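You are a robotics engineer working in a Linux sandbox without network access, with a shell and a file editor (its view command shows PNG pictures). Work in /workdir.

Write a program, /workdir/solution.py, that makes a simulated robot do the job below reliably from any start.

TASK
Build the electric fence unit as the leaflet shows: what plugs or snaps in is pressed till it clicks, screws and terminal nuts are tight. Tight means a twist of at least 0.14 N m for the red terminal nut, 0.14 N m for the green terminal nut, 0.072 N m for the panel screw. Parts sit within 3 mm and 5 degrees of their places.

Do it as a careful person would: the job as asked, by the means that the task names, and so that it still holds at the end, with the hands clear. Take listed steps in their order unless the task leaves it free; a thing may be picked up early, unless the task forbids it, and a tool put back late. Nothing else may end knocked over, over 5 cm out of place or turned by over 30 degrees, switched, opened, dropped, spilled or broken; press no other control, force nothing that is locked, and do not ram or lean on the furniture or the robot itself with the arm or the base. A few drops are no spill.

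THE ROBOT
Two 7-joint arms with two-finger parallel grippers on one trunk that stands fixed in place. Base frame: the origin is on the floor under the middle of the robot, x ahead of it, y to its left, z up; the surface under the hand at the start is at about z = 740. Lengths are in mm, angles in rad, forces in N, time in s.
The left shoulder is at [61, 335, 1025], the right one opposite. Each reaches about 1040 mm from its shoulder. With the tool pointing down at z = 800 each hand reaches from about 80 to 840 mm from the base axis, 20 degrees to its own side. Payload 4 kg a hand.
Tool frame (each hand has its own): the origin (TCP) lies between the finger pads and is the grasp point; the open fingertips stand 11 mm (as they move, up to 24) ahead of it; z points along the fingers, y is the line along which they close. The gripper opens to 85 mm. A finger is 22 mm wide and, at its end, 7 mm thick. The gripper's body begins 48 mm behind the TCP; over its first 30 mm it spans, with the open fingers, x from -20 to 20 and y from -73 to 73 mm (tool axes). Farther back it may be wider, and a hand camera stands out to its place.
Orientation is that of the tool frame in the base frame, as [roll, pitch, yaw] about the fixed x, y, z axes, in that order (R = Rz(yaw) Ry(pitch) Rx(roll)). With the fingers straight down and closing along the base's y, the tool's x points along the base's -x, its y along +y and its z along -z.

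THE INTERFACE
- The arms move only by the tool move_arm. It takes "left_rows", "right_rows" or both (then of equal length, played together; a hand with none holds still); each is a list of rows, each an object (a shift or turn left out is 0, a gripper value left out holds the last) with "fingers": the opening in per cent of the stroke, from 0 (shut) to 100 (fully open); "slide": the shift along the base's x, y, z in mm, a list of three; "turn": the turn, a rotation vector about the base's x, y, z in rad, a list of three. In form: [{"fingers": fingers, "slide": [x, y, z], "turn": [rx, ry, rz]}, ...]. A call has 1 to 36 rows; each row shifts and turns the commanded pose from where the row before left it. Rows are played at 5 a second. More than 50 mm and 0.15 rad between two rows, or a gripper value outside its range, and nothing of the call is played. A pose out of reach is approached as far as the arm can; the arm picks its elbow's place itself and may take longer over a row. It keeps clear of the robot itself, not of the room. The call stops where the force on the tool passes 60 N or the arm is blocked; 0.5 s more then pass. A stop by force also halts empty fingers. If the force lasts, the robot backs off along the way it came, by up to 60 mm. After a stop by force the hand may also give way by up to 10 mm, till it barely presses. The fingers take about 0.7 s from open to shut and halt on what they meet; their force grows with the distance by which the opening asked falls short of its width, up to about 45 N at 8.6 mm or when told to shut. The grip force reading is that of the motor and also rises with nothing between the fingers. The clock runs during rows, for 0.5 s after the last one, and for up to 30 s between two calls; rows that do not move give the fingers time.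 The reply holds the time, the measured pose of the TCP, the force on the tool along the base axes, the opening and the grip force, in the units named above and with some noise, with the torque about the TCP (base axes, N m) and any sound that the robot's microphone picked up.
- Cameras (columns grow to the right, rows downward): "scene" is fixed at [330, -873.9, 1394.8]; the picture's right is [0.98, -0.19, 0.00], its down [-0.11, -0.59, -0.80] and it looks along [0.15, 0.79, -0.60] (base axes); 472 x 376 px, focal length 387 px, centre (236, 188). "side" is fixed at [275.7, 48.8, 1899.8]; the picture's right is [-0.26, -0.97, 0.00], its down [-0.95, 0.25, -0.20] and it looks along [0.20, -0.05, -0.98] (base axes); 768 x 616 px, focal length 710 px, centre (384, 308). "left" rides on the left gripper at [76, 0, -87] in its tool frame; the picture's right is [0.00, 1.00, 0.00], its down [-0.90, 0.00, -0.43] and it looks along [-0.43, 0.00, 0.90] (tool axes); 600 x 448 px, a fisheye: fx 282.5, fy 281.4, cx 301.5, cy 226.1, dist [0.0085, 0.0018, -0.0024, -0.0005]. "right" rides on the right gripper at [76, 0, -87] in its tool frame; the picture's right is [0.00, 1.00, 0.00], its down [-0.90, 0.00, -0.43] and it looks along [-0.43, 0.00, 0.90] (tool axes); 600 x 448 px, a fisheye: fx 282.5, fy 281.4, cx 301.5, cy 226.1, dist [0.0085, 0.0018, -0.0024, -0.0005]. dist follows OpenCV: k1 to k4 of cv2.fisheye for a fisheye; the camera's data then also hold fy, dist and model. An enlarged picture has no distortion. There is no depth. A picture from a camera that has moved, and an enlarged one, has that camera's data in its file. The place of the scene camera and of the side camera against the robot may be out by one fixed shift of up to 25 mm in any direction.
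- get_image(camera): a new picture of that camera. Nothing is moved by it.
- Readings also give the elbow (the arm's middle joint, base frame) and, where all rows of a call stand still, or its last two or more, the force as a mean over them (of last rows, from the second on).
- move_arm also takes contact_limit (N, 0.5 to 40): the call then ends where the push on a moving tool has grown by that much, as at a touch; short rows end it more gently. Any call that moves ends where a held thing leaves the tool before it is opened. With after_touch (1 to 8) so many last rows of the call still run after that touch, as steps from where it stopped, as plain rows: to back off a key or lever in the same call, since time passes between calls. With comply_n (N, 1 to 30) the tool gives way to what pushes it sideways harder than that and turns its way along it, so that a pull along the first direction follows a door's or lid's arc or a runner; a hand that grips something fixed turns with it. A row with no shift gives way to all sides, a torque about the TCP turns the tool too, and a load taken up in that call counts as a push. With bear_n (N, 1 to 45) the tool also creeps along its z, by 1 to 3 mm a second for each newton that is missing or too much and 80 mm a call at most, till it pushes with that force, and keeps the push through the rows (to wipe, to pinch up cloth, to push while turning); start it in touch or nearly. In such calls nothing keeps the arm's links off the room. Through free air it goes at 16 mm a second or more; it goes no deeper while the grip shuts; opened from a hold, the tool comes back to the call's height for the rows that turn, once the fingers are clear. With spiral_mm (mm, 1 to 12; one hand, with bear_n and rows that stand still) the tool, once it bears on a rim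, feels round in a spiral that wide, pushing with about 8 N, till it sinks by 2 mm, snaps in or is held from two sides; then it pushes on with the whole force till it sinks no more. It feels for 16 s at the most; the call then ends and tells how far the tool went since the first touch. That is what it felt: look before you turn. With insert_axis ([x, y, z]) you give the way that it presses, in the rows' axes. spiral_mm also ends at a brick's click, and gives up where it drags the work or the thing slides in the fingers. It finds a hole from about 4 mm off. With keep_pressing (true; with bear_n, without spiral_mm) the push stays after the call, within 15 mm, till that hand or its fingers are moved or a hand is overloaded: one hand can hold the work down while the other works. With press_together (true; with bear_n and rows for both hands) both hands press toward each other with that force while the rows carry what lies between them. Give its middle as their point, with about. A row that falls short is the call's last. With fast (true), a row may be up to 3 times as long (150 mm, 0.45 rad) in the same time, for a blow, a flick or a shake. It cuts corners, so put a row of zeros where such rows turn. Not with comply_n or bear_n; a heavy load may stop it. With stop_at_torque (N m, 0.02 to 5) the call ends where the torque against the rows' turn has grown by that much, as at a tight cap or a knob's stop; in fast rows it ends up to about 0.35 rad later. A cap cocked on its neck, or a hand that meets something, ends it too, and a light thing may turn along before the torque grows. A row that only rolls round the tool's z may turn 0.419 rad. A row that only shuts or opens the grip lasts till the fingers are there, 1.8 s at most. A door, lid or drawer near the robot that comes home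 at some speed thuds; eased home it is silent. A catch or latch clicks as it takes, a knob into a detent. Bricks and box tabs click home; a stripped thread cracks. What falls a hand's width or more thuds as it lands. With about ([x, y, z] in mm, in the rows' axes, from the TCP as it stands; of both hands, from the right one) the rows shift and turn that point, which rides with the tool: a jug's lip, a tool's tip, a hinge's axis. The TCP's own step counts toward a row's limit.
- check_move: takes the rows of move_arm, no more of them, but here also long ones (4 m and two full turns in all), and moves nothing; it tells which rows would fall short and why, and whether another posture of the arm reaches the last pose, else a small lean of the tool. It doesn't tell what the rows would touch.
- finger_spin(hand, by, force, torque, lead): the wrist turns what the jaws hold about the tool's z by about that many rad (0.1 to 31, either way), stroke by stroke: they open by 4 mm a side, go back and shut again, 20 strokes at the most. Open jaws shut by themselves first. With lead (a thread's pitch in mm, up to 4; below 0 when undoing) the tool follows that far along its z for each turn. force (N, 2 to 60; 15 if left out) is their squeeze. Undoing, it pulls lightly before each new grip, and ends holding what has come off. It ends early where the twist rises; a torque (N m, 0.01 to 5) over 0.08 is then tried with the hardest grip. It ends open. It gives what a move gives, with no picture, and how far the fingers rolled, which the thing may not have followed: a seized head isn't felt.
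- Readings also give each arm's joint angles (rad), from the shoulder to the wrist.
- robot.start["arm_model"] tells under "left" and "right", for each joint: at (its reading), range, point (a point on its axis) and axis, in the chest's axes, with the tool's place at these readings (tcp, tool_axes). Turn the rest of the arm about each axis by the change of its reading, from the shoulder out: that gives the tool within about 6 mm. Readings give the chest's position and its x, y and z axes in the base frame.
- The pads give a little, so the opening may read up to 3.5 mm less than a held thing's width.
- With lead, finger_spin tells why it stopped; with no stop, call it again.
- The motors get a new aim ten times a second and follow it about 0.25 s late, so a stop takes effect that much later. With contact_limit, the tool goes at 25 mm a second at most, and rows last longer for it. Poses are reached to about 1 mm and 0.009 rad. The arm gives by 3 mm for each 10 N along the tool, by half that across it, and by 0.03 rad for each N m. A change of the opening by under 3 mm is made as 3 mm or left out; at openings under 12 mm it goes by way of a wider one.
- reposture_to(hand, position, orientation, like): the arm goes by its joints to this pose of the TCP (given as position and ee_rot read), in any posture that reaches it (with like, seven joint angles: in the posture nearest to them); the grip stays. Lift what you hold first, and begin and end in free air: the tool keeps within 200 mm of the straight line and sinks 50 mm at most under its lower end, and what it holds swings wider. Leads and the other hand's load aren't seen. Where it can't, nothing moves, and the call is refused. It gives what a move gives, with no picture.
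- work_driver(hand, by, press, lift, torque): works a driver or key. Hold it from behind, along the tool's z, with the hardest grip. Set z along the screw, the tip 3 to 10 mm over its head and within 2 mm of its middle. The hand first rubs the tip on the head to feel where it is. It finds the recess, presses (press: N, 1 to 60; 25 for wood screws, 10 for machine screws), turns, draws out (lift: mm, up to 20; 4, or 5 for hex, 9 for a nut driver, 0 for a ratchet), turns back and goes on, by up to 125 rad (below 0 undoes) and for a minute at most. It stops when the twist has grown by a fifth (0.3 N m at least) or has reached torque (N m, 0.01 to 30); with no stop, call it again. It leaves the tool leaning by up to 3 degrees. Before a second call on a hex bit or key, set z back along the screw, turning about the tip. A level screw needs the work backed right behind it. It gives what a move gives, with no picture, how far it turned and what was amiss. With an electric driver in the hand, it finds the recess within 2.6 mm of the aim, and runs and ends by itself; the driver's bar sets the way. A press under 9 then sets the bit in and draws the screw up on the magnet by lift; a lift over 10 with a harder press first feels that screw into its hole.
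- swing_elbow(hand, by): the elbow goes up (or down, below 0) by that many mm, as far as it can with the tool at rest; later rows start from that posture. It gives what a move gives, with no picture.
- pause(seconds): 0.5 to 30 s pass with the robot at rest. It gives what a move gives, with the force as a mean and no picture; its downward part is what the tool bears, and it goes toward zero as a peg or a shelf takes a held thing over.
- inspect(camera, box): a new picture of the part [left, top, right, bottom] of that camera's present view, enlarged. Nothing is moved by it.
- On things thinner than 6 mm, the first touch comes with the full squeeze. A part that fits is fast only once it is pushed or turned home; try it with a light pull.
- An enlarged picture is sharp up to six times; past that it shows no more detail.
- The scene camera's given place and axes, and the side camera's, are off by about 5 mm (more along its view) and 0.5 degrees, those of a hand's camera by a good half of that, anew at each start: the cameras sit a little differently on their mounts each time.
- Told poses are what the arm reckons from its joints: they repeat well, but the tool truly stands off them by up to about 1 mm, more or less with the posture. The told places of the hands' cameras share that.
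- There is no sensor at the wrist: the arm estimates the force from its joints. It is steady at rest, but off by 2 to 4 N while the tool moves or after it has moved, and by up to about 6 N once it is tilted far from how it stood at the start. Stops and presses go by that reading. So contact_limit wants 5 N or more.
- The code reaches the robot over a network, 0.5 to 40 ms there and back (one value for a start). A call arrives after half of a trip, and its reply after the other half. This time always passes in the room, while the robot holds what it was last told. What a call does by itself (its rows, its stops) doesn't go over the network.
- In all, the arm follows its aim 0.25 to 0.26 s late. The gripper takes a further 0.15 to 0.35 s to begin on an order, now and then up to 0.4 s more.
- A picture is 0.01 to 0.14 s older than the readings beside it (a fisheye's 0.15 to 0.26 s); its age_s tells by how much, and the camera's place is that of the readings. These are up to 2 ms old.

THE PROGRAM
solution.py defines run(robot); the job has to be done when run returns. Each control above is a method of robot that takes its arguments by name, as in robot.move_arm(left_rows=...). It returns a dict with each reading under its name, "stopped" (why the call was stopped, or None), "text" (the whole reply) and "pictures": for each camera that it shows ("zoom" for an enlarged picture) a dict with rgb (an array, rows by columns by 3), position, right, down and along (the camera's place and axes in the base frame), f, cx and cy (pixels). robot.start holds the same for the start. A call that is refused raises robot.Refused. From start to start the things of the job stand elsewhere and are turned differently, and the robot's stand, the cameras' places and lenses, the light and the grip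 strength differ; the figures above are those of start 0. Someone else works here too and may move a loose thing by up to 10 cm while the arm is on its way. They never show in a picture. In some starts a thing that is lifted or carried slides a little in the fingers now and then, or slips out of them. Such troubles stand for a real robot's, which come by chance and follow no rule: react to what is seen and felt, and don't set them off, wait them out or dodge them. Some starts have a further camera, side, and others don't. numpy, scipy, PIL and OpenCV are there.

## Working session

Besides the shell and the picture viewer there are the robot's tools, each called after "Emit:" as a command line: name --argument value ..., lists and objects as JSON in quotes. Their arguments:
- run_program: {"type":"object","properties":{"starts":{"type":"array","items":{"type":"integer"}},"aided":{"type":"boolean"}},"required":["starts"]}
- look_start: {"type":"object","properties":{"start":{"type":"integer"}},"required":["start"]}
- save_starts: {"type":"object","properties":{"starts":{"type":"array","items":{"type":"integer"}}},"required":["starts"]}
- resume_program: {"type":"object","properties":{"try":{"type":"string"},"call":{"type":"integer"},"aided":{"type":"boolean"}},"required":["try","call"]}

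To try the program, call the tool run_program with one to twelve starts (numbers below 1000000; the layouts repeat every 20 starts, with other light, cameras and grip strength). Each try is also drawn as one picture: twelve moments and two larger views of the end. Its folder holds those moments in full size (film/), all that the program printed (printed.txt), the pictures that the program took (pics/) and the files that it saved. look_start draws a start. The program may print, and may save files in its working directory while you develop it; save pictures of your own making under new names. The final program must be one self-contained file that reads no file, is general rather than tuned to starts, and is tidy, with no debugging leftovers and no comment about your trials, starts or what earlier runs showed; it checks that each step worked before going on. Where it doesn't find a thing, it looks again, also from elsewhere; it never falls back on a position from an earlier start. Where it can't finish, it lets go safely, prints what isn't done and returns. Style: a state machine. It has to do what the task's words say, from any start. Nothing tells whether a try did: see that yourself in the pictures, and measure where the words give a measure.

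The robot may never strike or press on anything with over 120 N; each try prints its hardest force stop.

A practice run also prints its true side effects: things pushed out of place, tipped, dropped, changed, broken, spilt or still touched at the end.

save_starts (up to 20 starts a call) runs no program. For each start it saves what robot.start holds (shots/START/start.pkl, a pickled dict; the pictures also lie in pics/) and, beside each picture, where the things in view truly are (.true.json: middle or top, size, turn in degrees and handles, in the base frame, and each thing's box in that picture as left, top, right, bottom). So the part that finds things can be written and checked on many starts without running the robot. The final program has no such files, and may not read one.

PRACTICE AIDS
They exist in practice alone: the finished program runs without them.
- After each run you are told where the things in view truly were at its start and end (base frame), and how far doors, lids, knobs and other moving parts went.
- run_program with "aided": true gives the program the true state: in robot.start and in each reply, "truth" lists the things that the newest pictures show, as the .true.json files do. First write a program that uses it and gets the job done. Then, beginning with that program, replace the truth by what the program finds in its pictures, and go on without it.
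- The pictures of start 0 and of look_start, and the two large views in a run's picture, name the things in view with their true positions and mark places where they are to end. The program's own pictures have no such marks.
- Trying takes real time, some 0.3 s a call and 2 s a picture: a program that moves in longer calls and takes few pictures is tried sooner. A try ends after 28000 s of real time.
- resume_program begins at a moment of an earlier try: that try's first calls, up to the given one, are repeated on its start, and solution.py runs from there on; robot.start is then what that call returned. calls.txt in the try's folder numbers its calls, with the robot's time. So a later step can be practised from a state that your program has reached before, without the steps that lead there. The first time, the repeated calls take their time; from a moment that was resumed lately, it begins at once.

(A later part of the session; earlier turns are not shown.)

```bash
cd /workdir; cat src/s00_head.py src/s10_geometry.py src/s20_models.py src/s25_kit.py
```

```text
import copy
import functools
import itertools
import math

import cv2
import numpy as np
from scipy import ndimage
from scipy.optimize import least_squares
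from scipy.spatial import ConvexHull
from scipy.spatial.transform import Rotation
# ----------------------------------------------------------------------------
# Geometry
# ----------------------------------------------------------------------------

UP = np.array([0.0, 0.0, 1.0])
DEG = math.pi / 180


def pose(position=(0, 0, 0), turn=(0, 0, 0)):
    """4x4 pose from a position and a rotation vector."""
    T = np.eye(4)
    T[:3, :3] = cv2.Rodrigues(np.array(turn, float))[0]
    T[:3, 3] = position
    return T


def flat_pose(x, y, z, yaw=0.0):
    return pose((x, y, z), (0, 0, yaw))


def inverse(T):
    out = np.eye(4)
    out[:3, :3] = T[:3, :3].T
    out[:3, 3] = -T[:3, :3].T @ T[:3, 3]
    return out


def carry(T, points):
    return np.asarray(points, float) @ T[:3, :3].T + T[:3, 3]


def shifted(T, by):
    out = T.copy()
    out[:3, 3] += by
    return out


def turned_about(T, point, turn):
    return pose(point, turn) @ shifted(T, -np.asarray(point, float))


def turn_between(A, B):
    """Rotation vector, in the outer frame, that takes pose A's axes to pose B's."""
    return Rotation.from_matrix(B[:3, :3] @ A[:3, :3].T).as_rotvec()


def yaw_of(T):
    return math.atan2(T[1, 0] - T[0, 1], T[0, 0] + T[1, 1])


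def lean_of(T):
    return math.acos(np.clip(T[2, 2], -1, 1))


def wrap(angle):
    return (angle + math.pi) % (2 * math.pi) - math.pi


def unit(v):
    v = np.asarray(v, float)
    return v / (np.linalg.norm(v, axis=-1, keepdims=True) + 1e-12)


def rectangle(sx, sy, z, at=(0, 0)):
    return np.array([(at[0] + a * sx / 2, at[1] + b * sy / 2, z)
                     for a, b in ((1, 1), (-1, 1), (-1, -1), (1, -1))], float)


def circle(diameter, z, at=(0, 0), sides=20):
    a = np.arange(sides) * 2 * math.pi / sides
    r = diameter / 2 / (1 - (math.pi / sides) ** 2 / 3)
    return np.stack([at[0] + r * np.cos(a), at[1] + r * np.sin(a), np.full(sides, float(z))], 1)


class Solid:
    """A convex piece. `edges` is "all", "outline" (a smooth body) or "none" (it only hides)."""

    def __init__(self, points, colour, edges="all"):
        hull = ConvexHull(np.asarray(points, float))
        self.colour = colour
        self.corners = hull.points[hull.vertices]
        _, first, face = np.unique(np.round(hull.equations, 4) + 0.0, axis=0,
                                   return_index=True, return_inverse=True)
        face = face.ravel()
        self.planes = hull.equations[first]
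        self.edges = []
        for i, simplex in enumerate(hull.simplices if edges != "none" else []):
            for k, j in enumerate(hull.neighbors[i]):
                if j > i and face[i] != face[j]:
                    a, b = hull.points[np.delete(simplex, k)]
                    na, nb = self.planes[face[i], :3], self.planes[face[j], :3]
                    sharp = edges == "all" and na @ nb < math.cos(35 * DEG)
                    self.edges.append(np.concatenate([a, b, na, nb, [sharp]]))


def box(sx, sy, z0, z1, colour, at=(0, 0), edges="all"):
    return Solid(np.vstack([rectangle(sx, sy, z0, at), rectangle(sx, sy, z1, at)]), colour, edges)


def rounded_box(sx, sy, z0, z1, radius, colour, at=(0, 0), edges="all"):
    core = np.vstack([rectangle(sx - 2 * radius, sy - 2 * radius, z, at) for z in (z0 + radius, z1 - radius)])
    ball = unit([v for v in itertools.product((-1, 0, 1), repeat=3) if any(v)]) * radius
    return Solid((core[:, None] + ball).reshape(-1, 3), colour, edges)


def turned(profile, colour, at=(0, 0), edges="all", sides=20):
    """A solid of revolution from (diameter, z) pairs."""
    return Solid(np.vstack([circle(d, z, at, sides) for d, z in profile]), colour, edges)


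class Model:
    """Convex solids, and marks: closed lines drawn on them, each with the way that it faces."""

    def __init__(self, solids, marks=()):
        self.solids = list(solids)
        self.planes = np.vstack([s.planes for s in self.solids])
        self.first_plane = np.cumsum([0] + [len(s.planes) for s in self.solids[:-1]])
        self.corners = np.vstack([s.corners for s in self.solids])
        self.low, self.high = self.corners.min(0), self.corners.max(0)
        self.middle = (self.low + self.high) / 2
        edges = [e for s in self.solids for e in s.edges]
        for mark in marks:
            line, facing = mark if isinstance(mark, tuple) else (mark, UP)
            edges += [np.concatenate([a, b, facing, facing, [1]]) for a, b in zip(line, np.roll(line, -1, 0))]
        self.edges = np.array(edges).reshape(-1, 13)

    def cast(self, eye, ways, margin=0.0):
        """Rays eye + t * way: t of the first hit (inf for none) and the solid that is hit."""
        slope = ways @ self.planes[:, :3].T
        slope[np.abs(slope) < 1e-9] = 1e-9
        t = -(self.planes[:, :3] @ eye + self.planes[:, 3] - margin) / slope
        enter = np.maximum.reduceat(np.where(slope < 0, t, -np.inf), self.first_plane, 1)
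        leave = np.minimum.reduceat(np.where(slope > 0, t, np.inf), self.first_plane, 1)
        enter[(enter > leave) | (leave < 0)] = np.inf
        return enter.min(1), enter.argmin(1)

    def hides(self, eye, points, margin=-0.05):
        return self.cast(eye, points - eye, margin)[0] < 1

    def gap(self, points):
        """A lower bound of each point's distance from the model; below 0 inside."""
        height = points @ self.planes[:, :3].T + self.planes[:, 3]
        return np.maximum.reduceat(height, self.first_plane, 1).min(1)

    def edge_points(self, spacing):
        """The corners, and points along all the edges."""
        lines = [np.linspace(a, b, math.ceil(np.linalg.norm(b - a) / spacing) + 1)
                 for a, b in zip(self.edges[:, :3], self.edges[:, 3:6])]
        return np.unique(np.round(np.vstack([self.corners, *lines]), 1), axis=0)

    def seen_edges(self, eye, spacing):
        """Points on the edges that show from `eye`, with the edges' directions."""
        a, b = self.edges[:, :3], self.edges[:, 3:6]
        to_eye = unit(eye - (a + b) / 2)
        fa, fb = (self.edges[:, 6:9] * to_eye).sum(1), (self.edges[:, 9:12] * to_eye).sum(1)
        shown = np.where(self.edges[:, 12] > 0, np.maximum(fa, fb) > 0.02, (fa > 0) != (fb > 0))
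        a, b = a[shown], b[shown]
        length = np.linalg.norm(b - a, axis=1)
        count = np.diff(np.floor(np.concatenate([[0], np.cumsum(length)]) / spacing + 0.5)).astype(int)
        which = np.repeat(np.arange(len(a)), count)
        part = (np.arange(len(which)) - np.repeat(np.cumsum(count) - count, count) + 0.5) / count[which]
        points = a[which] + part[:, None] * (b - a)[which]
        free = ~self.hides(eye, points)
        return points[free], unit((b - a)[which])[free]
# ----------------------------------------------------------------------------
# The kit. A part's frame has its origin in the middle of its foot and the axes
# that it has when fitted: x to the back of the unit, y to its left, z up.
# ----------------------------------------------------------------------------

TABLE = 740.0
RIM = 83.0
FLOOR = 10.0
BOARD_SEAT = 28.0
SOCKET_TOP = 10.6
PANEL_TOP = 18.0
POSTS = ((0, 108), (0, -108))
ROCKER_HOLES = tuple((-52, y) for y in (92, 62, 32, 2))
STUDS = {"red": (50, -30), "green": (50, -85)}


def housing_model(with_inside=False):
    solids = [box(3, 240, 0, RIM, "white", (x, 0), "none") for x in (83.5, -83.5)]
    solids += [box(170, 3, 0, RIM, "white", (0, y), "none") for y in (118.5, -118.5)]
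    solids += [turned([(14, 0), (14, RIM)], "white", at, "none", 12) for at in POSTS]
    solids += [box(170, 240, 0, FLOOR, "white", edges="none"), box(198, 268, 0, 8, "wood", edges="none")]
    for a, b in itertools.product((1, -1), repeat=2):
        solids += [box(13, 46, 8, 22, "wood", (a * 92, b * 111), "none"), box(46, 13, 8, 22, "wood", (a * 76, b * 127), "none")]
    marks = [rectangle(170, 240, RIM), rectangle(164, 234, RIM)]
    marks += [circle(d, RIM, at) for at in POSTS for d in (5, 14)]
    if with_inside:
        marks += [rectangle(sx, sy, 22, (40.5, y)) for sx, sy, y in ((52, 58, -72), (38, 62, -4), (46, 78, 66))]
        marks += [circle(d, 22.6, (-40, -68)) for d in (43.3, 49.5)]
    return Model(solids, marks)


def block_model(sx, sy, height, radius, colour, terminal, label, extra=()):
    terminals = [box(8, 6, height - 1, height + 1.6, "gold", (0, y)) for y in (terminal, -terminal)]
    labels = [box(0.2, 0.8 * sy, label, label + 11, "any", (x, 0)) for x in (sx / 2, -sx / 2)]
    return Model([rounded_box(sx, sy, 0, height, radius, colour, edges="outline"), *terminals, *labels, *extra])


def siren_model():
    return Model([turned([(39.6, 0), (41.8, 1.2), (41.8, 32.9), (35.6, 36)], "black"),
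                  turned([(27.7, 35), (27.7, 36.3)], "yellow"), turned([(8, 35), (8, 36.4)], "black")])


def board_model():
    solids = [box(56, 110, 0, 2, "green"), box(28, 16, 2, 31.5, "metal", (0, 2.9)),
              box(12, 22, 2, SOCKET_TOP, "orange", (0, 33.9)), box(22, 11, 2, SOCKET_TOP, "red", (0, -22)),
              box(22, 11, 2, SOCKET_TOP, "yellow", (0, -43))]
    solids += [turned([(7.5, 2), (7.5, 13)], "any", at, "none", 8) for at in ((21, 33), (-22, 42), (-17, 17), (19, -31))]
    return Model(solids, [circle(2.8, 2, (x, y), 10) for x in (24, -24) for y in (51, -51)])


def plug(sx, sy, height, colour, edges="all"):
    """A plug's foot, with its chamfer."""
    return Solid(np.vstack([rectangle(sx - 2.4, sy - 2.4, 0), rectangle(sx, sy, 1.2), rectangle(sx, sy, height)]), colour, edges)


def fuse_model(colour):
    return Model([rounded_box(19, 5, 7, 21, 0.8, colour), plug(14.2, 3.4, 7, "any")])


def relay_model():
    return Model([rounded_box(22, 22, 7, 29, 0.9, "orange"), plug(4.2, 14.2, 7, "any", "none")])


def panel_model():
    z = PANEL_TOP
    solids = [box(178, 248, 0, z, "white"), rounded_box(16, 102, 42, 52, 1.5, "black", edges="outline")]
    solids += [box(15, 10, z, 43, "black", (0, y), "none") for y in (46, -46)]
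    solids += [box(5, 236, z - 1, z + 0.1, "red", (-83, 0), "none")]
    solids += [turned([(29.7, z), (29.7, z + 2)], colour, at) for colour, at in STUDS.items()]
    solids += [turned([(6, z), (6, 38)], "any", at, "none", 8) for at in (*STUDS.values(), (-52, -46))]
    marks = [rectangle(19.8, 13.8, z, at) for at in ROCKER_HOLES] + [circle(5.6, z, at, 12) for at in POSTS]
    return Model(solids, marks + [rectangle(22.4, 44.4, z, (52, 62)), circle(12.4, z, (-52, -94))])


def screw_model():
    return Model([turned([(3.6, 0), (4.8, 0.7), (4.8, 12)], "metal", sides=12),
                  turned([(9, 12), (9, 14.4), (7.2, 16)], "metal", sides=12)])


def rocker_model(colour):
    halves = [Solid([(x, y, z) for y in (7.2, -7.2) for x, z in ((0, 17), (0, 21.2), (end, 17), (end, 23.7))], colour)
              for end in (10.5, -10.5)]
    return Model([plug(19.2, 13.2, 13, "black"), rounded_box(24, 18, 13, 17.7, 0.7, "black"), *halves])


def knob_model():
    return Model([turned([(22.5, 0), (21.8, 16.2)], "grey"), turned([(13.8, 16), (13.8, 16.8)], "grey")])


def lamp_model():
    return Model([turned([(9.6, 0), (12, 1.2), (12, 11)], "black"),
                  turned([(15, 11), (18, 12.2), (18, 13.8), (15, 15)], "any"),
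                  turned([(11, 15), (15, 17.5), (15, 22), (9, 25)], "amber")])


def display_model():
    return Model([plug(22, 44, 12, "black"), rounded_box(28, 50, 12, 20.3, 0.8, "black"), box(19.2, 42, 19, 20.8, "red")])


def nut_model(colour):
    return Model([turned([(19.8, 0), (19.8, 4.5)], colour),
                  turned([(19.8, 4.5), (25.8, 7), (25.8, 19), (21.8, 21)], colour)])


def tip_length(opening):
    """How far the fingertips stand ahead of the TCP."""
    return math.sqrt(57.15 ** 2 - (opening / 2 - 5.1) ** 2) - 32.2


@functools.lru_cache(None)
def gripper_model(opening, with_body=True):
    """The hand in its tool frame."""
    tip, inner = tip_length(opening), opening / 2
    solids = []
    for side in (1, -1):
        def piece(half_width, outline):
            return Solid([(x, side * y, z) for x in (half_width, -half_width) for y, z in outline], "black")
        solids += [piece(11, [(inner, tip), (inner + 7.5, tip), (inner + 12.7, tip - 5), (inner + 13.3, tip - 41), (inner, tip - 41)]),
                   piece(13.5, [(inner + 3, tip - 38), (inner + 14, tip - 38.5), (inner + 29, tip - 46), (inner + 33.5, tip - 53), (inner + 3, tip - 56)]),
                   piece(19.5, [(inner + 2, tip - 48), (inner + 14, tip - 48), (20, -90), (6, -80)]),
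                   piece(13.5, [(inner + 33.5, tip - 53), (inner + 18, tip - 48), (30, -95), (63 + 0.12 * opening, -64 - 0.28 * opening), (66, -100)])]
    if with_body:
        solids += [box(40, 76, -70, -48, "black"), box(76, 84, -150, -62, "black"), box(26, 60, -123, -81, "black", (-44, 0)),
                   box(66, 50, -120, -80, "black", (68, 0)), box(130, 110, -330, -130, "white", (17, 0))]
    return Model(solids)


@functools.lru_cache(None)
def gripper_points(opening):
    """Points on the hand's edges, and which of them lie behind the fingers' ends."""
    points = gripper_model(opening).edge_points(4.0)
    return points, points[:, 2] < tip_length(opening) - 25


EMPTY_HOUSING = housing_model(with_inside=True)
RELAY_BLADE = Model([plug(4.2, 14.2, 7, "any")])
RACK = Model([box(42, 216, 0, 16, "wood")])
class Grip:
    """A way to hold a part: the heading of the closing line, the width between the pads, the point
    that they must cover, and how far past that point the fingertips may reach, the best first."""

    def __init__(self, heading, width, height, depths, y=0.0):
        self.heading, self.width, self.depths = heading, width, depths
        self.point = (0.0, y, height)


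class Kind:
    """A kind of part. `symmetry` is how often it is the same in a full turn; 0 for a round one."""

    def __init__(self, name, model, symmetry, grips=()):
        self.name, self.model, self.symmetry, self.grips = name, model, symmetry, grips
        self.colours = sorted({solid.colour for solid in model.solids} - {"any"})
        self.size = model.high - model.low
        self.turns = [flat_pose(0, 0, 0, yaw) for yaw in np.linspace(0, 2 * math.pi, symmetry or 24, endpoint=False)]


X, Y = 0.0, math.pi / 2
HOUSING = Kind("housing", housing_model(), 1)
TRANSFORMER = Kind("transformer", block_model(44, 50, 52.7, 3, "red", 16.5, 29.8, [box(44.1, 17.6, 0, 53.9, "black")]), 2,
                   [Grip(X, 44, 45, (8, 5, 2)), Grip(Y, 50, 45, (8, 5, 2))])
CAPACITOR = Kind("capacitor", block_model(30, 54, 48, 3.6, "blue", 17.8, 27), 2,
                 [Grip(X, 30, 41, (7, 4, 1.5)), Grip(Y, 54, 41, (7, 4, 1.5))])
BATTERY = Kind("battery", block_model(38, 70, 54, 6, "green", 23, 31.2), 2,
               [Grip(X, 38, 44, (7, 4, 1.5)), Grip(Y, 70, 44, (7, 4, 1.5))])
BOARD = Kind("board", board_model(), 1, [Grip(X, 28, 24, (7, 4), 2.9)])
SIREN = Kind("siren", siren_model(), 0, [Grip(X, 41.8, 30, (5, 3, 1.5))])
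RELAY = Kind("relay", relay_model(), 2, [Grip(X, 22, 22, (7, 3)), Grip(Y, 22, 22, (7, 3))])
RED_FUSE = Kind("red fuse", fuse_model("red"), 2, [Grip(X, 19, 16, (5, 2.5))])
YELLOW_FUSE = Kind("yellow fuse", fuse_model("yellow"), 2, [Grip(X, 19, 16, (5, 2.5))])
PANEL = Kind("panel", panel_model(), 1, [Grip(X, 16, 47, (12,))])
SCREW = Kind("screw", screw_model(), 0, [Grip(X, 9, 13.2, (2.7,))])
ROCKER_GRIPS = [Grip(X, 24, 16.5, (2.5, 1.5, 0.5)), Grip(Y, 18, 16.5, (2.5, 1.5, 0.5))]
RED_ROCKER = Kind("red rocker", rocker_model("red"), 2, ROCKER_GRIPS)
BLACK_ROCKER = Kind("black rocker", rocker_model("black"), 2, ROCKER_GRIPS)
KNOB = Kind("knob", knob_model(), 0, [Grip(X, 22.2, 11, (6, 3))])
LAMP = Kind("lamp", lamp_model(), 0, [Grip(X, 15, 20, (4, 2))])
DISPLAY = Kind("display", display_model(), 2, [Grip(X, 28, 17, (4, 2.5, 1)), Grip(Y, 50, 17, (4, 2.5, 1))])
RED_NUT = Kind("red nut", nut_model("red"), 0, [Grip(X, 25.8, 14, (6, 3))])
GREEN_NUT = Kind("green nut", nut_model("green"), 0, [Grip(X, 25.8, 14, (6, 3))])


class Thread:
    """A thread's pitch, its length from the first touch to tight, and the twist to tighten it to."""

    def __init__(self, pitch, length, torque):
        self.pitch, self.length, self.torque = pitch, length, torque


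class Step:
    """A part and its seat on its parent, where it rests, snaps in or is screwed on. The heights count from
    the seat: where it may first touch (`entry`), where it is lined up (`hover`), where it may be let go."""

    def __init__(self, kind, parent, seat, entry, hover, let_go=(0,), snaps=False, thread=None):
        self.kind, self.parent, self.seat = kind, parent, flat_pose(*seat)
        self.entry, self.hover, self.snaps, self.thread = entry, hover, snaps, thread
        self.let_go = (thread.length,) if thread else let_go


SOCKET = SOCKET_TOP - 7
STEPS = (
    Step(TRANSFORMER, HOUSING, (40.5, -72, FLOOR), 13, 85, (0, 5)),
    Step(CAPACITOR, HOUSING, (40.5, -4, FLOOR), 13, 85, (0, 5)),
    Step(BATTERY, HOUSING, (40.5, 66, FLOOR), 13, 85, (0, 5)),
    Step(BOARD, HOUSING, (-40, 35, BOARD_SEAT), 6, 67),
    Step(SIREN, HOUSING, (-40, -68, FLOOR), 13, 85, (0, 6)),
    Step(RELAY, BOARD, (0, 33.9, SOCKET), 7, 35, snaps=True),
    Step(RED_FUSE, BOARD, (0, -22, SOCKET), 7, 35, snaps=True),
    Step(YELLOW_FUSE, BOARD, (0, -43, SOCKET), 7, 35, snaps=True),
    Step(PANEL, HOUSING, (0, 0, RIM + 3 - PANEL_TOP), 15, 30),
    *(Step(SCREW, PANEL, (*at, PANEL_TOP - 12), 12, 30, thread=Thread(0.8, 5.2, 0.12)) for at in POSTS),
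    *(Step(BLACK_ROCKER if k else RED_ROCKER, PANEL, (*at, PANEL_TOP - 13), 13, 30, snaps=True)
      for k, at in enumerate(ROCKER_HOLES)),
    Step(KNOB, PANEL, (-52, -46, PANEL_TOP + 2.5), 18, 33, snaps=True),
    Step(LAMP, PANEL, (-52, -94, PANEL_TOP - 11), 11, 28, snaps=True),
    Step(DISPLAY, PANEL, (52, 62, PANEL_TOP - 12), 12, 30, snaps=True),
    *(Step(kind, PANEL, (*STUDS[colour], PANEL_TOP + 5.3), 15, 31, thread=Thread(1.0, 5.7, 0.3))
      for kind, colour in ((RED_NUT, "red"), (GREEN_NUT, "green"))),
)
```

```bash
cd /workdir; cat src/s30_view.py src/s40_arm.py
```

```text
# ----------------------------------------------------------------------------
# Pictures, and fitting models to their edges
# ----------------------------------------------------------------------------

EDGE_NOISE = 1.5
TABLE_RGB = np.array([119, 150, 135], np.float32) / 255
# Ranges of hue, saturation and value, once the picture is balanced on the table's green.
COLOURS = {
    "table": [(120, 175, 0.125, 0.32, 0.2, 9)],
    "wood": [(15, 52, 0.17, 0.58, 0.15, 9)],
    "red": [(-25, 16, 0.33, 1, 0.15, 9)],
    "orange": [(16, 38, 0.57, 1, 0.35, 9), (16, 38, 0.4, 1, 1.0, 9)],
    "amber": [(33, 52, 0.58, 1, 0.4, 9)],
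    "gold": [(30, 60, 0.4, 1, 0.3, 9)],
    "yellow": [(43, 66, 0.48, 1, 0.4, 9)],
    "green": [(75, 148, 0.32, 1, 0.2, 9)],
    "blue": [(200, 235, 0.4, 1, 0.2, 9)],
    "black": [(-60, 300, 0, 0.16, 0, 0.46), (-60, 300, 0, 0.5, 0, 0.22)],
    "grey": [(-60, 300, 0, 0.125, 0.42, 9)],
    "white": [(-60, 300, 0, 0.125, 0.3, 9)],
    "metal": [(-60, 300, 0, 0.135, 0, 9)],
}


def table_colour(rgb):
    """The table's colour in a picture, or None where too little of it shows."""
    pixels = rgb[::4, ::4].reshape(1, -1, 3).astype(np.float32) / 255
    hue, saturation, value = cv2.cvtColor(pixels, cv2.COLOR_RGB2HSV)[0].T
    green = (hue > 95) & (hue < 185) & (saturation > 0.115) & (saturation < 0.34) & (value > 0.15)
    return np.median(pixels[0, green], 0) if green.mean() > 0.15 else None


class Lens:
    """A camera's projection. Pixel places are array indices."""

    def __init__(self, picture):
        self.f = np.array([picture["f"], picture.get("fy", picture["f"])], float)
        self.centre = np.array([picture["cx"], picture["cy"]], float) - 0.5
        self.dist = picture.get("dist")
        self.size = np.array(picture["rgb"].shape[1::-1])

    def bend(self, angle):
        k, a2 = self.dist, angle * angle
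        return angle * (1 + a2 * (k[0] + a2 * (k[1] + a2 * (k[2] + a2 * k[3]))))

    def project(self, p):
        if self.dist is None:
            return self.centre + self.f * p[..., :2] / np.maximum(p[..., 2:], 1e-3)
        r = np.linalg.norm(p[..., :2], axis=-1, keepdims=True) + 1e-9
        return self.centre + self.f * p[..., :2] / r * self.bend(np.arctan2(r, p[..., 2:]))

    def ray(self, uv):
        m = (np.asarray(uv, float) - self.centre) / self.f
        if self.dist is None:
            return unit(np.concatenate([m, np.ones_like(m[..., :1])], -1))
        r = np.linalg.norm(m, axis=-1, keepdims=True) + 1e-9
        angle = r
        for _ in range(3):
            angle = angle + r - self.bend(angle)
        return np.concatenate([m / r * np.sin(angle), np.cos(angle)], -1)

    def shows(self, uv, border=3):
        inside = ((uv >= border) & (uv <= self.size - 1 - border)).all(-1)
        if self.dist is not None:
            inside &= np.linalg.norm((uv - self.centre) / self.f, axis=-1) < 1.03
        return inside


class View:
    """A picture, the poses of its camera and of the tool, and the (model, pose) pairs that stand in its way."""

    def __init__(self, picture, camera, blockers=(), table_rgb=TABLE_RGB, tool=None):
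        self.lens = Lens(picture)
        self.rgb = np.asarray(picture["rgb"], np.uint8)
        self.camera, self.tool = camera, tool
        self.blockers = list(blockers)
        self.table_rgb = table_rgb
        self.slopes, self.masks = {}, {}

    @property
    def eye(self):
        return self.camera[:3, 3]

    def project(self, points):
        return self.lens.project((points - self.eye) @ self.camera[:3, :3])

    def ray(self, uv):
        return self.lens.ray(uv) @ self.camera[:3, :3].T

    def on_level(self, uv, z):
        way = self.ray(uv)
        return self.eye + way * (z - self.eye[2]) / np.minimum(way[..., 2:], -1e-3)

    def mm_per_pixel(self, point):
        depth = (point - self.eye) @ self.camera[:3, 2] if self.lens.dist is None else np.linalg.norm(point - self.eye)
        return max(depth, 1.0) / self.lens.f[0]

    def open_to(self, points, margin=1.0):
        """Which points are in the picture with no blocker before them."""
        free = self.lens.shows(self.project(points))
        for model, T in self.blockers:
            back = inverse(T)
            free[free] = ~model.hides(carry(back, self.eye), carry(back, points[free]), margin)
        return free

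    def behind(self, blockers):
        """This view with more things in its way."""
        other = copy.copy(self)
        other.blockers = self.blockers + list(blockers)
        return other

    def mask(self, colour):
        """Which pixels have this colour."""
        if not self.masks:
            balanced = cv2.GaussianBlur(self.rgb.astype(np.float32), (0, 0), 0.7) * (TABLE_RGB / self.table_rgb / 255)
            hue, saturation, value = cv2.split(cv2.cvtColor(balanced, cv2.COLOR_RGB2HSV))
            hsv = cv2.merge([(hue + 60) % 360 - 60, saturation, value])
            for name, ranges in COLOURS.items():
                self.masks[name] = np.any([cv2.inRange(hsv, r[::2], r[1::2]) for r in ranges], 0)
            self.masks["ground"] = self.masks["table"] | self.masks["wood"]
        return self.masks[colour]

    def index(self, uv):
        column, row = np.moveaxis(np.clip(np.round(uv), 0, self.lens.size - 1).astype(int), -1, 0)
        return row, column

    def has_colour(self, colour, uv):
        return self.mask(colour)[self.index(uv)]

    def slope(self, blur):
        """The gradients of the picture's three channels, along its columns and its rows."""
        if blur not in self.slopes:
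            soft = cv2.GaussianBlur(16 * np.sqrt(self.rgb.astype(np.float32) + 12), (0, 0), blur)
            self.slopes[blur] = [cv2.Sobel(soft, cv2.CV_32F, dx, 1 - dx, ksize=1) / 2 for dx in (1, 0)]
        return self.slopes[blur]

    def contrast(self, uv, normals, blur):
        """How strongly the colour changes across lines with these normals, as the height of a step."""
        gx, gy = (sample(g, uv) for g in self.slope(blur))
        across = gx * normals[..., :1] + gy * normals[..., 1:]
        along = gy * normals[..., :1] - gx * normals[..., 1:]
        return 2.5 * blur * np.maximum(np.linalg.norm(across, axis=-1) - np.linalg.norm(along, axis=-1), 0)


def sample(image, uv):
    """Bilinear samples of an image at an array of pixel places of any shape."""
    flat = np.asarray(uv, np.float32).reshape(-1, 2)
    grid = np.zeros((len(flat) // 512 + 1, 512, 2), np.float32)
    grid.reshape(-1, 2)[:len(flat)] = flat
    got = cv2.remap(image, grid, None, cv2.INTER_LINEAR, borderMode=cv2.BORDER_REPLICATE)
    return got.reshape(-1, *image.shape[2:])[:len(flat)].reshape(*uv.shape[:-1], *image.shape[2:])


class Outline:
    """The edge points of a model that a view should show, and where it does show them."""

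    def __init__(self, view, model, T, pixels=5.0, margin=1.0):
        self.view = view
        self.scale = view.mm_per_pixel(carry(T, model.middle))
        points, ways = model.seen_edges(carry(inverse(T), view.eye), pixels * self.scale)
        free = view.open_to(carry(T, points), margin)
        self.points, ways = points[free], ways[free]
        self.uv = view.project(carry(T, self.points))
        tangent = unit(view.project(carry(T, self.points + 0.1 * ways)) - self.uv)
        self.normals = np.stack([-tangent[:, 1], tangent[:, 0]], 1)
        self.expected = len(self.points)

    def snap(self, reach):
        """Moves each point to the best edge within `reach` pixels; drops those that have none."""
        steps = np.arange(-reach - 1, reach + 1.01, 0.5)
        places = self.uv[:, None] + steps[:, None] * self.normals[:, None]
        c = self.view.contrast(places, self.normals[:, None], 1.0)
        left, mid, right = c[:, :-2], c[:, 1:-1], c[:, 2:]
        worth = np.where((mid >= left) & (mid > right) & (mid > 5), np.sqrt(np.minimum(mid, 60)), 0)
        worth = worth * np.exp(-0.5 * (steps[1:-1] / (0.7 * reach)) ** 2)
        rows, best = np.arange(len(c)), worth.argmax(1)
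        left, mid, right = left[rows, best], mid[rows, best], right[rows, best]
        offset = steps[best + 1] + 0.25 * (left - right) / np.minimum(left - 2 * mid + right, -1e-6)
        keep = worth[rows, best] > 0
        self.uv = (self.uv + offset[:, None] * self.normals)[keep]
        self.points, self.normals = self.points[keep], self.normals[keep]
        self.weights = np.minimum(mid[keep] / 25, 1)
        return self

    def misses(self, T, camera=None):
        """Distances in pixels from the model's edges at pose T to the edges found."""
        camera = self.view.camera if camera is None else camera
        uv = self.view.lens.project(carry(inverse(camera) @ T, self.points))
        return ((uv - self.uv) * self.normals).sum(1)


def robust_fit(misses, weights, x, spread, scale, rounds=4):
    """Least squares that ignores outliers; x has a prior of mean 0 and the given spread."""
    spread = np.maximum(np.asarray(spread, float), 1e-6)
    for _ in range(rounds):
        r = misses(x)
        J = np.stack([(misses(x + 1e-4 * e) - r) / 1e-4 for e in np.eye(len(x))], 1)
        w = weights / (1 + (r / scale) ** 2) ** 2 / EDGE_NOISE ** 2
        information = J.T @ (w[:, None] * J) + np.diag(spread ** -2)
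        x = x - np.linalg.solve(information, J.T @ (w * r) + x / spread ** 2)
    return x


def search_pose(views, model, T, span, beam=10):
    """The level move, within `span` (x, y, z, yaw), that lays most of the model's edges on the views' edges."""
    outlines = [o for o in (Outline(v, model, T) for v in views) if o.expected]
    if not outlines:
        return T, 0.0
    centre = carry(T, model.middle)
    radius = np.linalg.norm((model.high - model.low)[:2]) / 2
    span = np.array(span, float) * (1, 1, 1, radius)
    pixel = min(o.scale for o in outlines)
    step = max(span.max() / 4, pixel)
    moves = np.array(list(itertools.product(*(np.arange(-n, n + 1) for n in np.round(span / step))))) * step
    nearby = np.array(list(itertools.product(*((-1, 0, 1) if s else (0,) for s in span))))
    while True:
        cos, sin = np.cos(moves[:, 3:] / radius), np.sin(moves[:, 3:] / radius)
        scores = []
        for o in outlines:
            blur = 2.0 ** max(round(math.log2(0.6 * step / o.scale)), 0)
            some = slice(None, None, int(max(blur / 2, o.expected / 250, 1)))
            x, y, z = (carry(T, o.points[some]) - centre).T
            points = centre + moves[:, None, :3] + np.stack([cos * x - sin * y, sin * x + cos * y, z + 0 * cos], -1)
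            contrast = o.view.contrast(o.view.project(points), o.normals[some], blur)
            scores.append((contrast / (contrast + 15)).mean(1))
        scores = np.average(scores, 0, [o.expected for o in outlines])
        best = moves[np.argsort(-scores)[:beam]]
        if step <= 1.2 * pixel:
            return turned_about(shifted(T, best[0, :3]), centre + best[0, :3], UP * best[0, 3] / radius), scores.max()
        step /= 2
        moves = np.unique((best[:, None] + step * nearby).reshape(-1, 4).round(6), axis=0)


def fit_pose(views, model, T, spread, reach_mm=4.0):
    """Moves a model to the edges in the views. `spread` is how far it may shift and turn in its own
    frame. Gives the pose, and the share of the model's visible edges that is found there."""
    x = np.zeros(6)

    def at(x):
        return T @ pose(model.middle + x[:3], x[3:]) @ pose(-model.middle)

    scales = np.array([v.mm_per_pixel(carry(T, model.middle)) for v in views])
    reach_mm = max(reach_mm, 3 * scales.min())
    while True:
        reaches = np.maximum(reach_mm / scales, 2)
        outlines = [Outline(v, model, at(x)).snap(round(reach)) for v, reach in zip(views, reaches)]
        weights, counts = np.concatenate([o.weights for o in outlines]), [len(o.weights) for o in outlines]
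        if len(weights) < 8:
            return T, 0.0

        def misses(x):
            return np.concatenate([o.misses(at(x)) for o in outlines])

        x = robust_fit(misses, weights, x, spread, np.repeat(reaches / 2, counts), 3)
        if reaches.max() <= 2:
            near = np.abs(misses(x)) < np.repeat(np.maximum(1.2, 0.3 / scales), counts)
            return at(x), near.sum() / sum(o.expected for o in outlines)
        reach_mm *= 0.6
# ----------------------------------------------------------------------------
# The arms
# ----------------------------------------------------------------------------

POINTING_DOWN = pose(turn=(0, math.pi, 0))
WRIST_LENGTH = 309.5
UPPER_ARM, FOREARM = 420.6, 315.0
REACH = (262.0, 724.0)
STROKE = 85.0
CAMERA_PITCH = 0.445
NOMINAL_MOUNT = np.array([[0, -math.cos(CAMERA_PITCH), -math.sin(CAMERA_PITCH), 76.0],
                          [1, 0, 0, 0],
                          [0, -math.sin(CAMERA_PITCH), math.cos(CAMERA_PITCH), -87.5],
                          [0, 0, 0, 1]])
CLEAR_VIEW = (158, 4, 442, 288)


class Setback(Exception):
    """Something did not go as it should; the message says what."""


def tool_pose(position, yaw=0.0, lean=(0, 0, 0)):
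    """The tool pointing down, turned by yaw (0: camera towards the robot), then leant."""
    return pose(position, lean) @ pose(turn=(0, 0, yaw)) @ POINTING_DOWN


def yaw_and_lean(T):
    """Inverse of tool_pose for the tool's orientation."""
    axis = np.array([T[1, 2], -T[0, 2], 0])
    lean = unit(axis) * math.atan2(np.linalg.norm(axis), -T[2, 2])
    return yaw_of(pose(turn=-lean) @ T @ POINTING_DOWN), lean


class Hand:
    """One arm with its gripper and camera: its last readings, and moves to absolute poses."""

    def __init__(self, robot, name):
        self.robot, self.name = robot, name
        self.side = 1 if name == "left" else -1
        self.shoulder = np.array(robot.start["chest position"]) + robot.start["arm_model"][name]["point"][1]
        self.fisheye = Lens(robot.get_image(camera=name)["pictures"][name])
        self.mount = NOMINAL_MOUNT
        self.table_rgb = TABLE_RGB
        self.clicks = 0
        self.read(robot.start)

    def read(self, reply):
        self.reply = reply
        self.pose = pose(reply[self.name + "_position"], Rotation.from_euler("xyz", reply[self.name + "_ee_rot"]).as_rotvec())
        self.force = np.array(reply[self.name + "_force"], float)
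        self.opening = float(reply[self.name + "_grip_width"])
        self.elbow = np.array(reply[self.name + "_elbow"], float)
        forearm = self.position - WRIST_LENGTH * self.pose[:3, 2] - self.elbow
        wound = math.atan2(forearm[1], forearm[0]) + self.side * (math.pi - reply[self.name + "_joint angles"][6])
        self.yaw = wound + wrap(yaw_and_lean(self.pose)[0] - wound)
        self.clicks += any(word in str(reply.get("heard")) for word in ("snap", "click"))
        #D trace(self, reply)
        return reply

    @property
    def position(self):
        return self.pose[:3, 3].copy()

    def stretch(self, T):
        """Distance from the shoulder to the wrist when the tool is at T."""
        return float(np.linalg.norm(T[:3, 3] - WRIST_LENGTH * T[:3, 2] - self.shoulder))

    def bearing(self, position):
        return math.atan2(position[1] - self.shoulder[1], position[0] - self.shoulder[0])

    def twist(self, T):
        """How far the last joint is from the middle of its range when the tool is at T."""
        return wrap(yaw_and_lean(T)[0] - self.bearing(T[:3, 3] - WRIST_LENGTH * T[:3, 2]) - math.pi)

    def winding(self, T):
        """T's yaw, counted so that the wrist stays within its range."""
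        return self.bearing(T[:3, 3] - WRIST_LENGTH * T[:3, 2]) + self.side * math.pi + self.twist(T)

    def can_take(self, T):
        """Whether the arm, with its elbow up, can hold the tool at T."""
        wrist = T[:3, 3] - WRIST_LENGTH * T[:3, 2] - self.shoulder
        length = np.linalg.norm(wrist)
        if not REACH[0] - 1 < length < REACH[1] + 1:
            return False
        slope = math.asin(wrist[2] / length) - math.acos((FOREARM ** 2 + length ** 2 - UPPER_ARM ** 2) / (2 * FOREARM * length))
        forearm = math.cos(slope) * unit(wrist * (1, 1, 0)) + math.sin(slope) * UP
        return forearm @ T[:3, 2] > math.cos(1.9) and abs(self.twist(T)) < 2.85

    def within_reach(self, T, pivot=None, reach=REACH):
        """T, leant about a pivot (or its TCP) as far as it takes to bring the wrist within reach."""
        limit = np.clip(self.stretch(T), *reach)
        way = np.sign(self.stretch(T) - limit)
        if way == 0:
            return T
        pivot = T[:3, 3] if pivot is None else pivot
        axis = way * np.cross(unit((pivot - self.shoulder) * (1, 1, 0)), UP)
        low, high = 0.0, 1.0
        for _ in range(11):
            middle = (low + high) / 2
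            beyond = way * (self.stretch(turned_about(T, pivot, middle * axis)) - limit) > 0
            low, high = (middle, high) if beyond else (low, middle)
        return turned_about(T, pivot, high * axis)

    def path(self, start, goal, start_yaw=None, goal_yaw=None, step=45.0):
        """Poses along a straight line, with the yaw and the lean changing evenly; the shortest turn by default."""
        (yaw0, lean0), (yaw1, lean1) = yaw_and_lean(start), yaw_and_lean(goal)
        yaw0, yaw1 = (yaw0, yaw0 + wrap(yaw1 - yaw0)) if start_yaw is None else (start_yaw, goal_yaw)
        shift = goal[:3, 3] - start[:3, 3]
        stretches = (*REACH, self.stretch(start), self.stretch(goal))
        reach = (min(stretches) - 0.5, max(stretches) + 0.5)
        count = max(1, math.ceil(max(np.linalg.norm(shift) / step, abs(yaw1 - yaw0) / 0.135, np.linalg.norm(lean1 - lean0) / 0.135)))
        while True:
            poses = [self.within_reach(tool_pose(start[:3, 3] + s * shift, yaw0 + s * (yaw1 - yaw0), lean0 + s * (lean1 - lean0)),
                                       reach=reach) for s in np.arange(1, count + 1) / count]
            if max(np.linalg.norm(turn_between(a, b)) for a, b in zip([start] + poses, poses)) < 0.147:
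                return poses
            count += 1 + count // 6

    def rows(self, poses):
        chain = [self.pose, *poses]
        return [{"slide": (b - a)[:3, 3].tolist(), "turn": turn_between(a, b).tolist()} for a, b in zip(chain, chain[1:])]

    def can_follow(self, poses):
        some = poses[::-1][::len(poses) // 36 + 1][::-1]
        return "fall short" not in self.robot.check_move(**{self.name + "_rows": self.rows(some)})["text"]

    def play(self, poses, opening=None, rest=0, **options):
        """Plays one row for each pose, then `rest` still rows. True where nothing cut them short."""
        rows = self.rows(poses) + [{"slide": [0, 0, 0]} for _ in range(rest)]
        if opening is not None:
            rows[0]["fingers"] = float(np.clip(100 * opening / STROKE, 0, 100))
        for first in range(0, len(rows), 36):
            reply = self.read(self.robot.move_arm(**{self.name + "_rows": rows[first:first + 36]}, **options))
            if reply["stopped"] or "out of reach" in reply["text"]:
                return False
        return True

    def go(self, poses, opening=None, **options):
        """Plays poses that must all be reached."""
        if not self.play(poses, opening, **options):
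            raise Setback(f"the {self.name} hand was stopped: {self.reply['stopped'] or 'out of reach'}")

    def column(self, T, start, end, step):
        """Poses straight over T, from one height of the TCP (left out) to another."""
        heights = np.linspace(start, end, math.ceil(abs(end - start) / step) + 1)[1:]
        reach = (min(REACH[0], self.stretch(T)) - 3, max(REACH[1], self.stretch(T)) + 3)
        return [self.within_reach(shifted(T, (z - T[2, 3]) * UP), reach=reach) for z in heights]

    def rise(self, by, step=20.0):
        self.go(self.column(self.pose, self.position[2], self.position[2] + by, step))

    def descend(self, goal, slow=0.0, limit=9.0):
        """Goes straight down to a pose, gently over the last `slow` mm. False where it touches something first."""
        top = self.position[2]
        near = min(goal[2, 3] + slow, top)
        poses = self.column(goal, top, near, 5.0) + self.column(goal, near, goal[2, 3], 1.5)
        return top < goal[2, 3] + 0.5 or self.play(poses, contact_limit=limit)

    def fly(self, goal, relief, opening=None, load=None):
        """Goes to a pose, or as near over it as is clear of the things on the table; first up, if need be.
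        `load` are points of what the hand holds, in the tool's frame."""
        widths = {round(self.opening), round(self.opening if opening is None else opening)}
        points = np.vstack([gripper_points(width)[0][::2] for width in widths] + ([] if load is None else [load]))

        def raised(T, level):
            return self.within_reach(shifted(T, max(level - T[2, 3], 0) * UP))

        def across(start, level, step):
            end = raised(goal, level)
            return self.path(start, end, self.yaw, self.winding(end), step)

        level = min(self.position[2], goal[2, 3])
        while level < TABLE + 400:
            start = raised(self.pose, level)
            lack = 10 + max(relief.over(carry(T, points), 12) for T in [start, *across(start, level, 15)])
            if lack <= 0:
                break
            level += max(lack, 5)
        if level > self.position[2] + 1:
            self.rise(level - self.position[2], 30)
        self.go(across(self.pose, level, 45 if load is None else 30), opening, rest=2)

    def press(self, force, **options):
        """Pushes straight down with this force."""
        self.play([], rest=6, bear_n=force, insert_axis=[0, 0, -1], **options)

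    def spin(self, **options):
        return self.read(self.robot.finger_spin(hand=self.name, **options))

    def raise_elbow(self):
        self.read(self.robot.swing_elbow(hand=self.name, by=300))

    def trim(self, goal):
        """Brings the tool exactly over a pose nearby. The arm leaves out tiny steps, so it goes by a detour."""
        goal = self.within_reach(shifted(goal, max(self.position[2] - goal[2, 3], 0) * UP), reach=(REACH[0] - 3, REACH[1] + 3))
        for _ in range(3):
            miss, turn = goal[:3, 3] - self.position, np.linalg.norm(turn_between(self.pose, goal))
            if np.linalg.norm(miss[:2]) < 0.4 and abs(miss[2]) < 1.0 and turn < 0.25 * DEG:
                return
            detour = turned_about(goal, goal[:3, 3], UP * (1.2 * DEG if turn > 0.15 * DEG else 0))
            self.go(self.path(self.pose, shifted(detour, (0, 1.5, 3)), step=15) + [goal], rest=2)

    def grip(self, opening):
        self.play([], opening, rest=1)
        return self.opening

    def look(self, points=None, blockers=(), box=None):
        """A picture; enlarged to a box, or to just hold `points`, if given. The arm must be at rest."""
        if points is not None:
            uv = self.fisheye.project(carry(inverse(self.pose @ self.mount), points))
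            low, high = (np.clip(bound, 40, self.fisheye.size - 40) for bound in (uv.min(0), uv.max(0)))
            half = np.maximum((high - low) / 2, 40)
            box = (*np.maximum((low + high) / 2 - half, 0), *np.minimum((low + high) / 2 + half, self.fisheye.size))
        if box is None:
            picture = self.robot.get_image(camera=self.name)["pictures"][self.name]
        else:
            picture = self.robot.inspect(camera=self.name, box=[int(v) for v in box])["pictures"]["zoom"]
        axes = np.stack([picture["right"], picture["down"], picture["along"]], 1)
        tool = pose(self.position, Rotation.from_matrix(axes @ NOMINAL_MOUNT[:3, :3].T).as_rotvec())
        table_rgb = table_colour(np.asarray(picture["rgb"]))
        self.table_rgb = self.table_rgb if table_rgb is None else table_rgb
        fingers = (gripper_model(round(self.opening), False), tool)
        return View(picture, tool @ self.mount, [*blockers, fingers], self.table_rgb, tool)

    def look_at(self, model, T, border, blockers=()):
        """An enlarged picture of a model at a pose, with a border round it."""
        corners = itertools.product(*zip(model.low - (border, border, 0), model.high + (border, border, 0)))
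        return self.look(carry(T, list(corners)), blockers)

    def viewpoint(self, target, distance, twist=0.0, lean=(0, 0, 0), aside=0.16):
        """The tool's pose from which the camera has `target` in the middle of its clear view."""
        T = tool_pose((0, 0, 0), self.bearing(target) + math.pi + twist, lean)
        sight = carry(T, NOMINAL_MOUNT[:3, 3] + distance * unit((-aside, 0, 1)))
        return self.within_reach(shifted(T, target - sight), np.asarray(target, float), (REACH[0] + 20, REACH[1] - 10))
```

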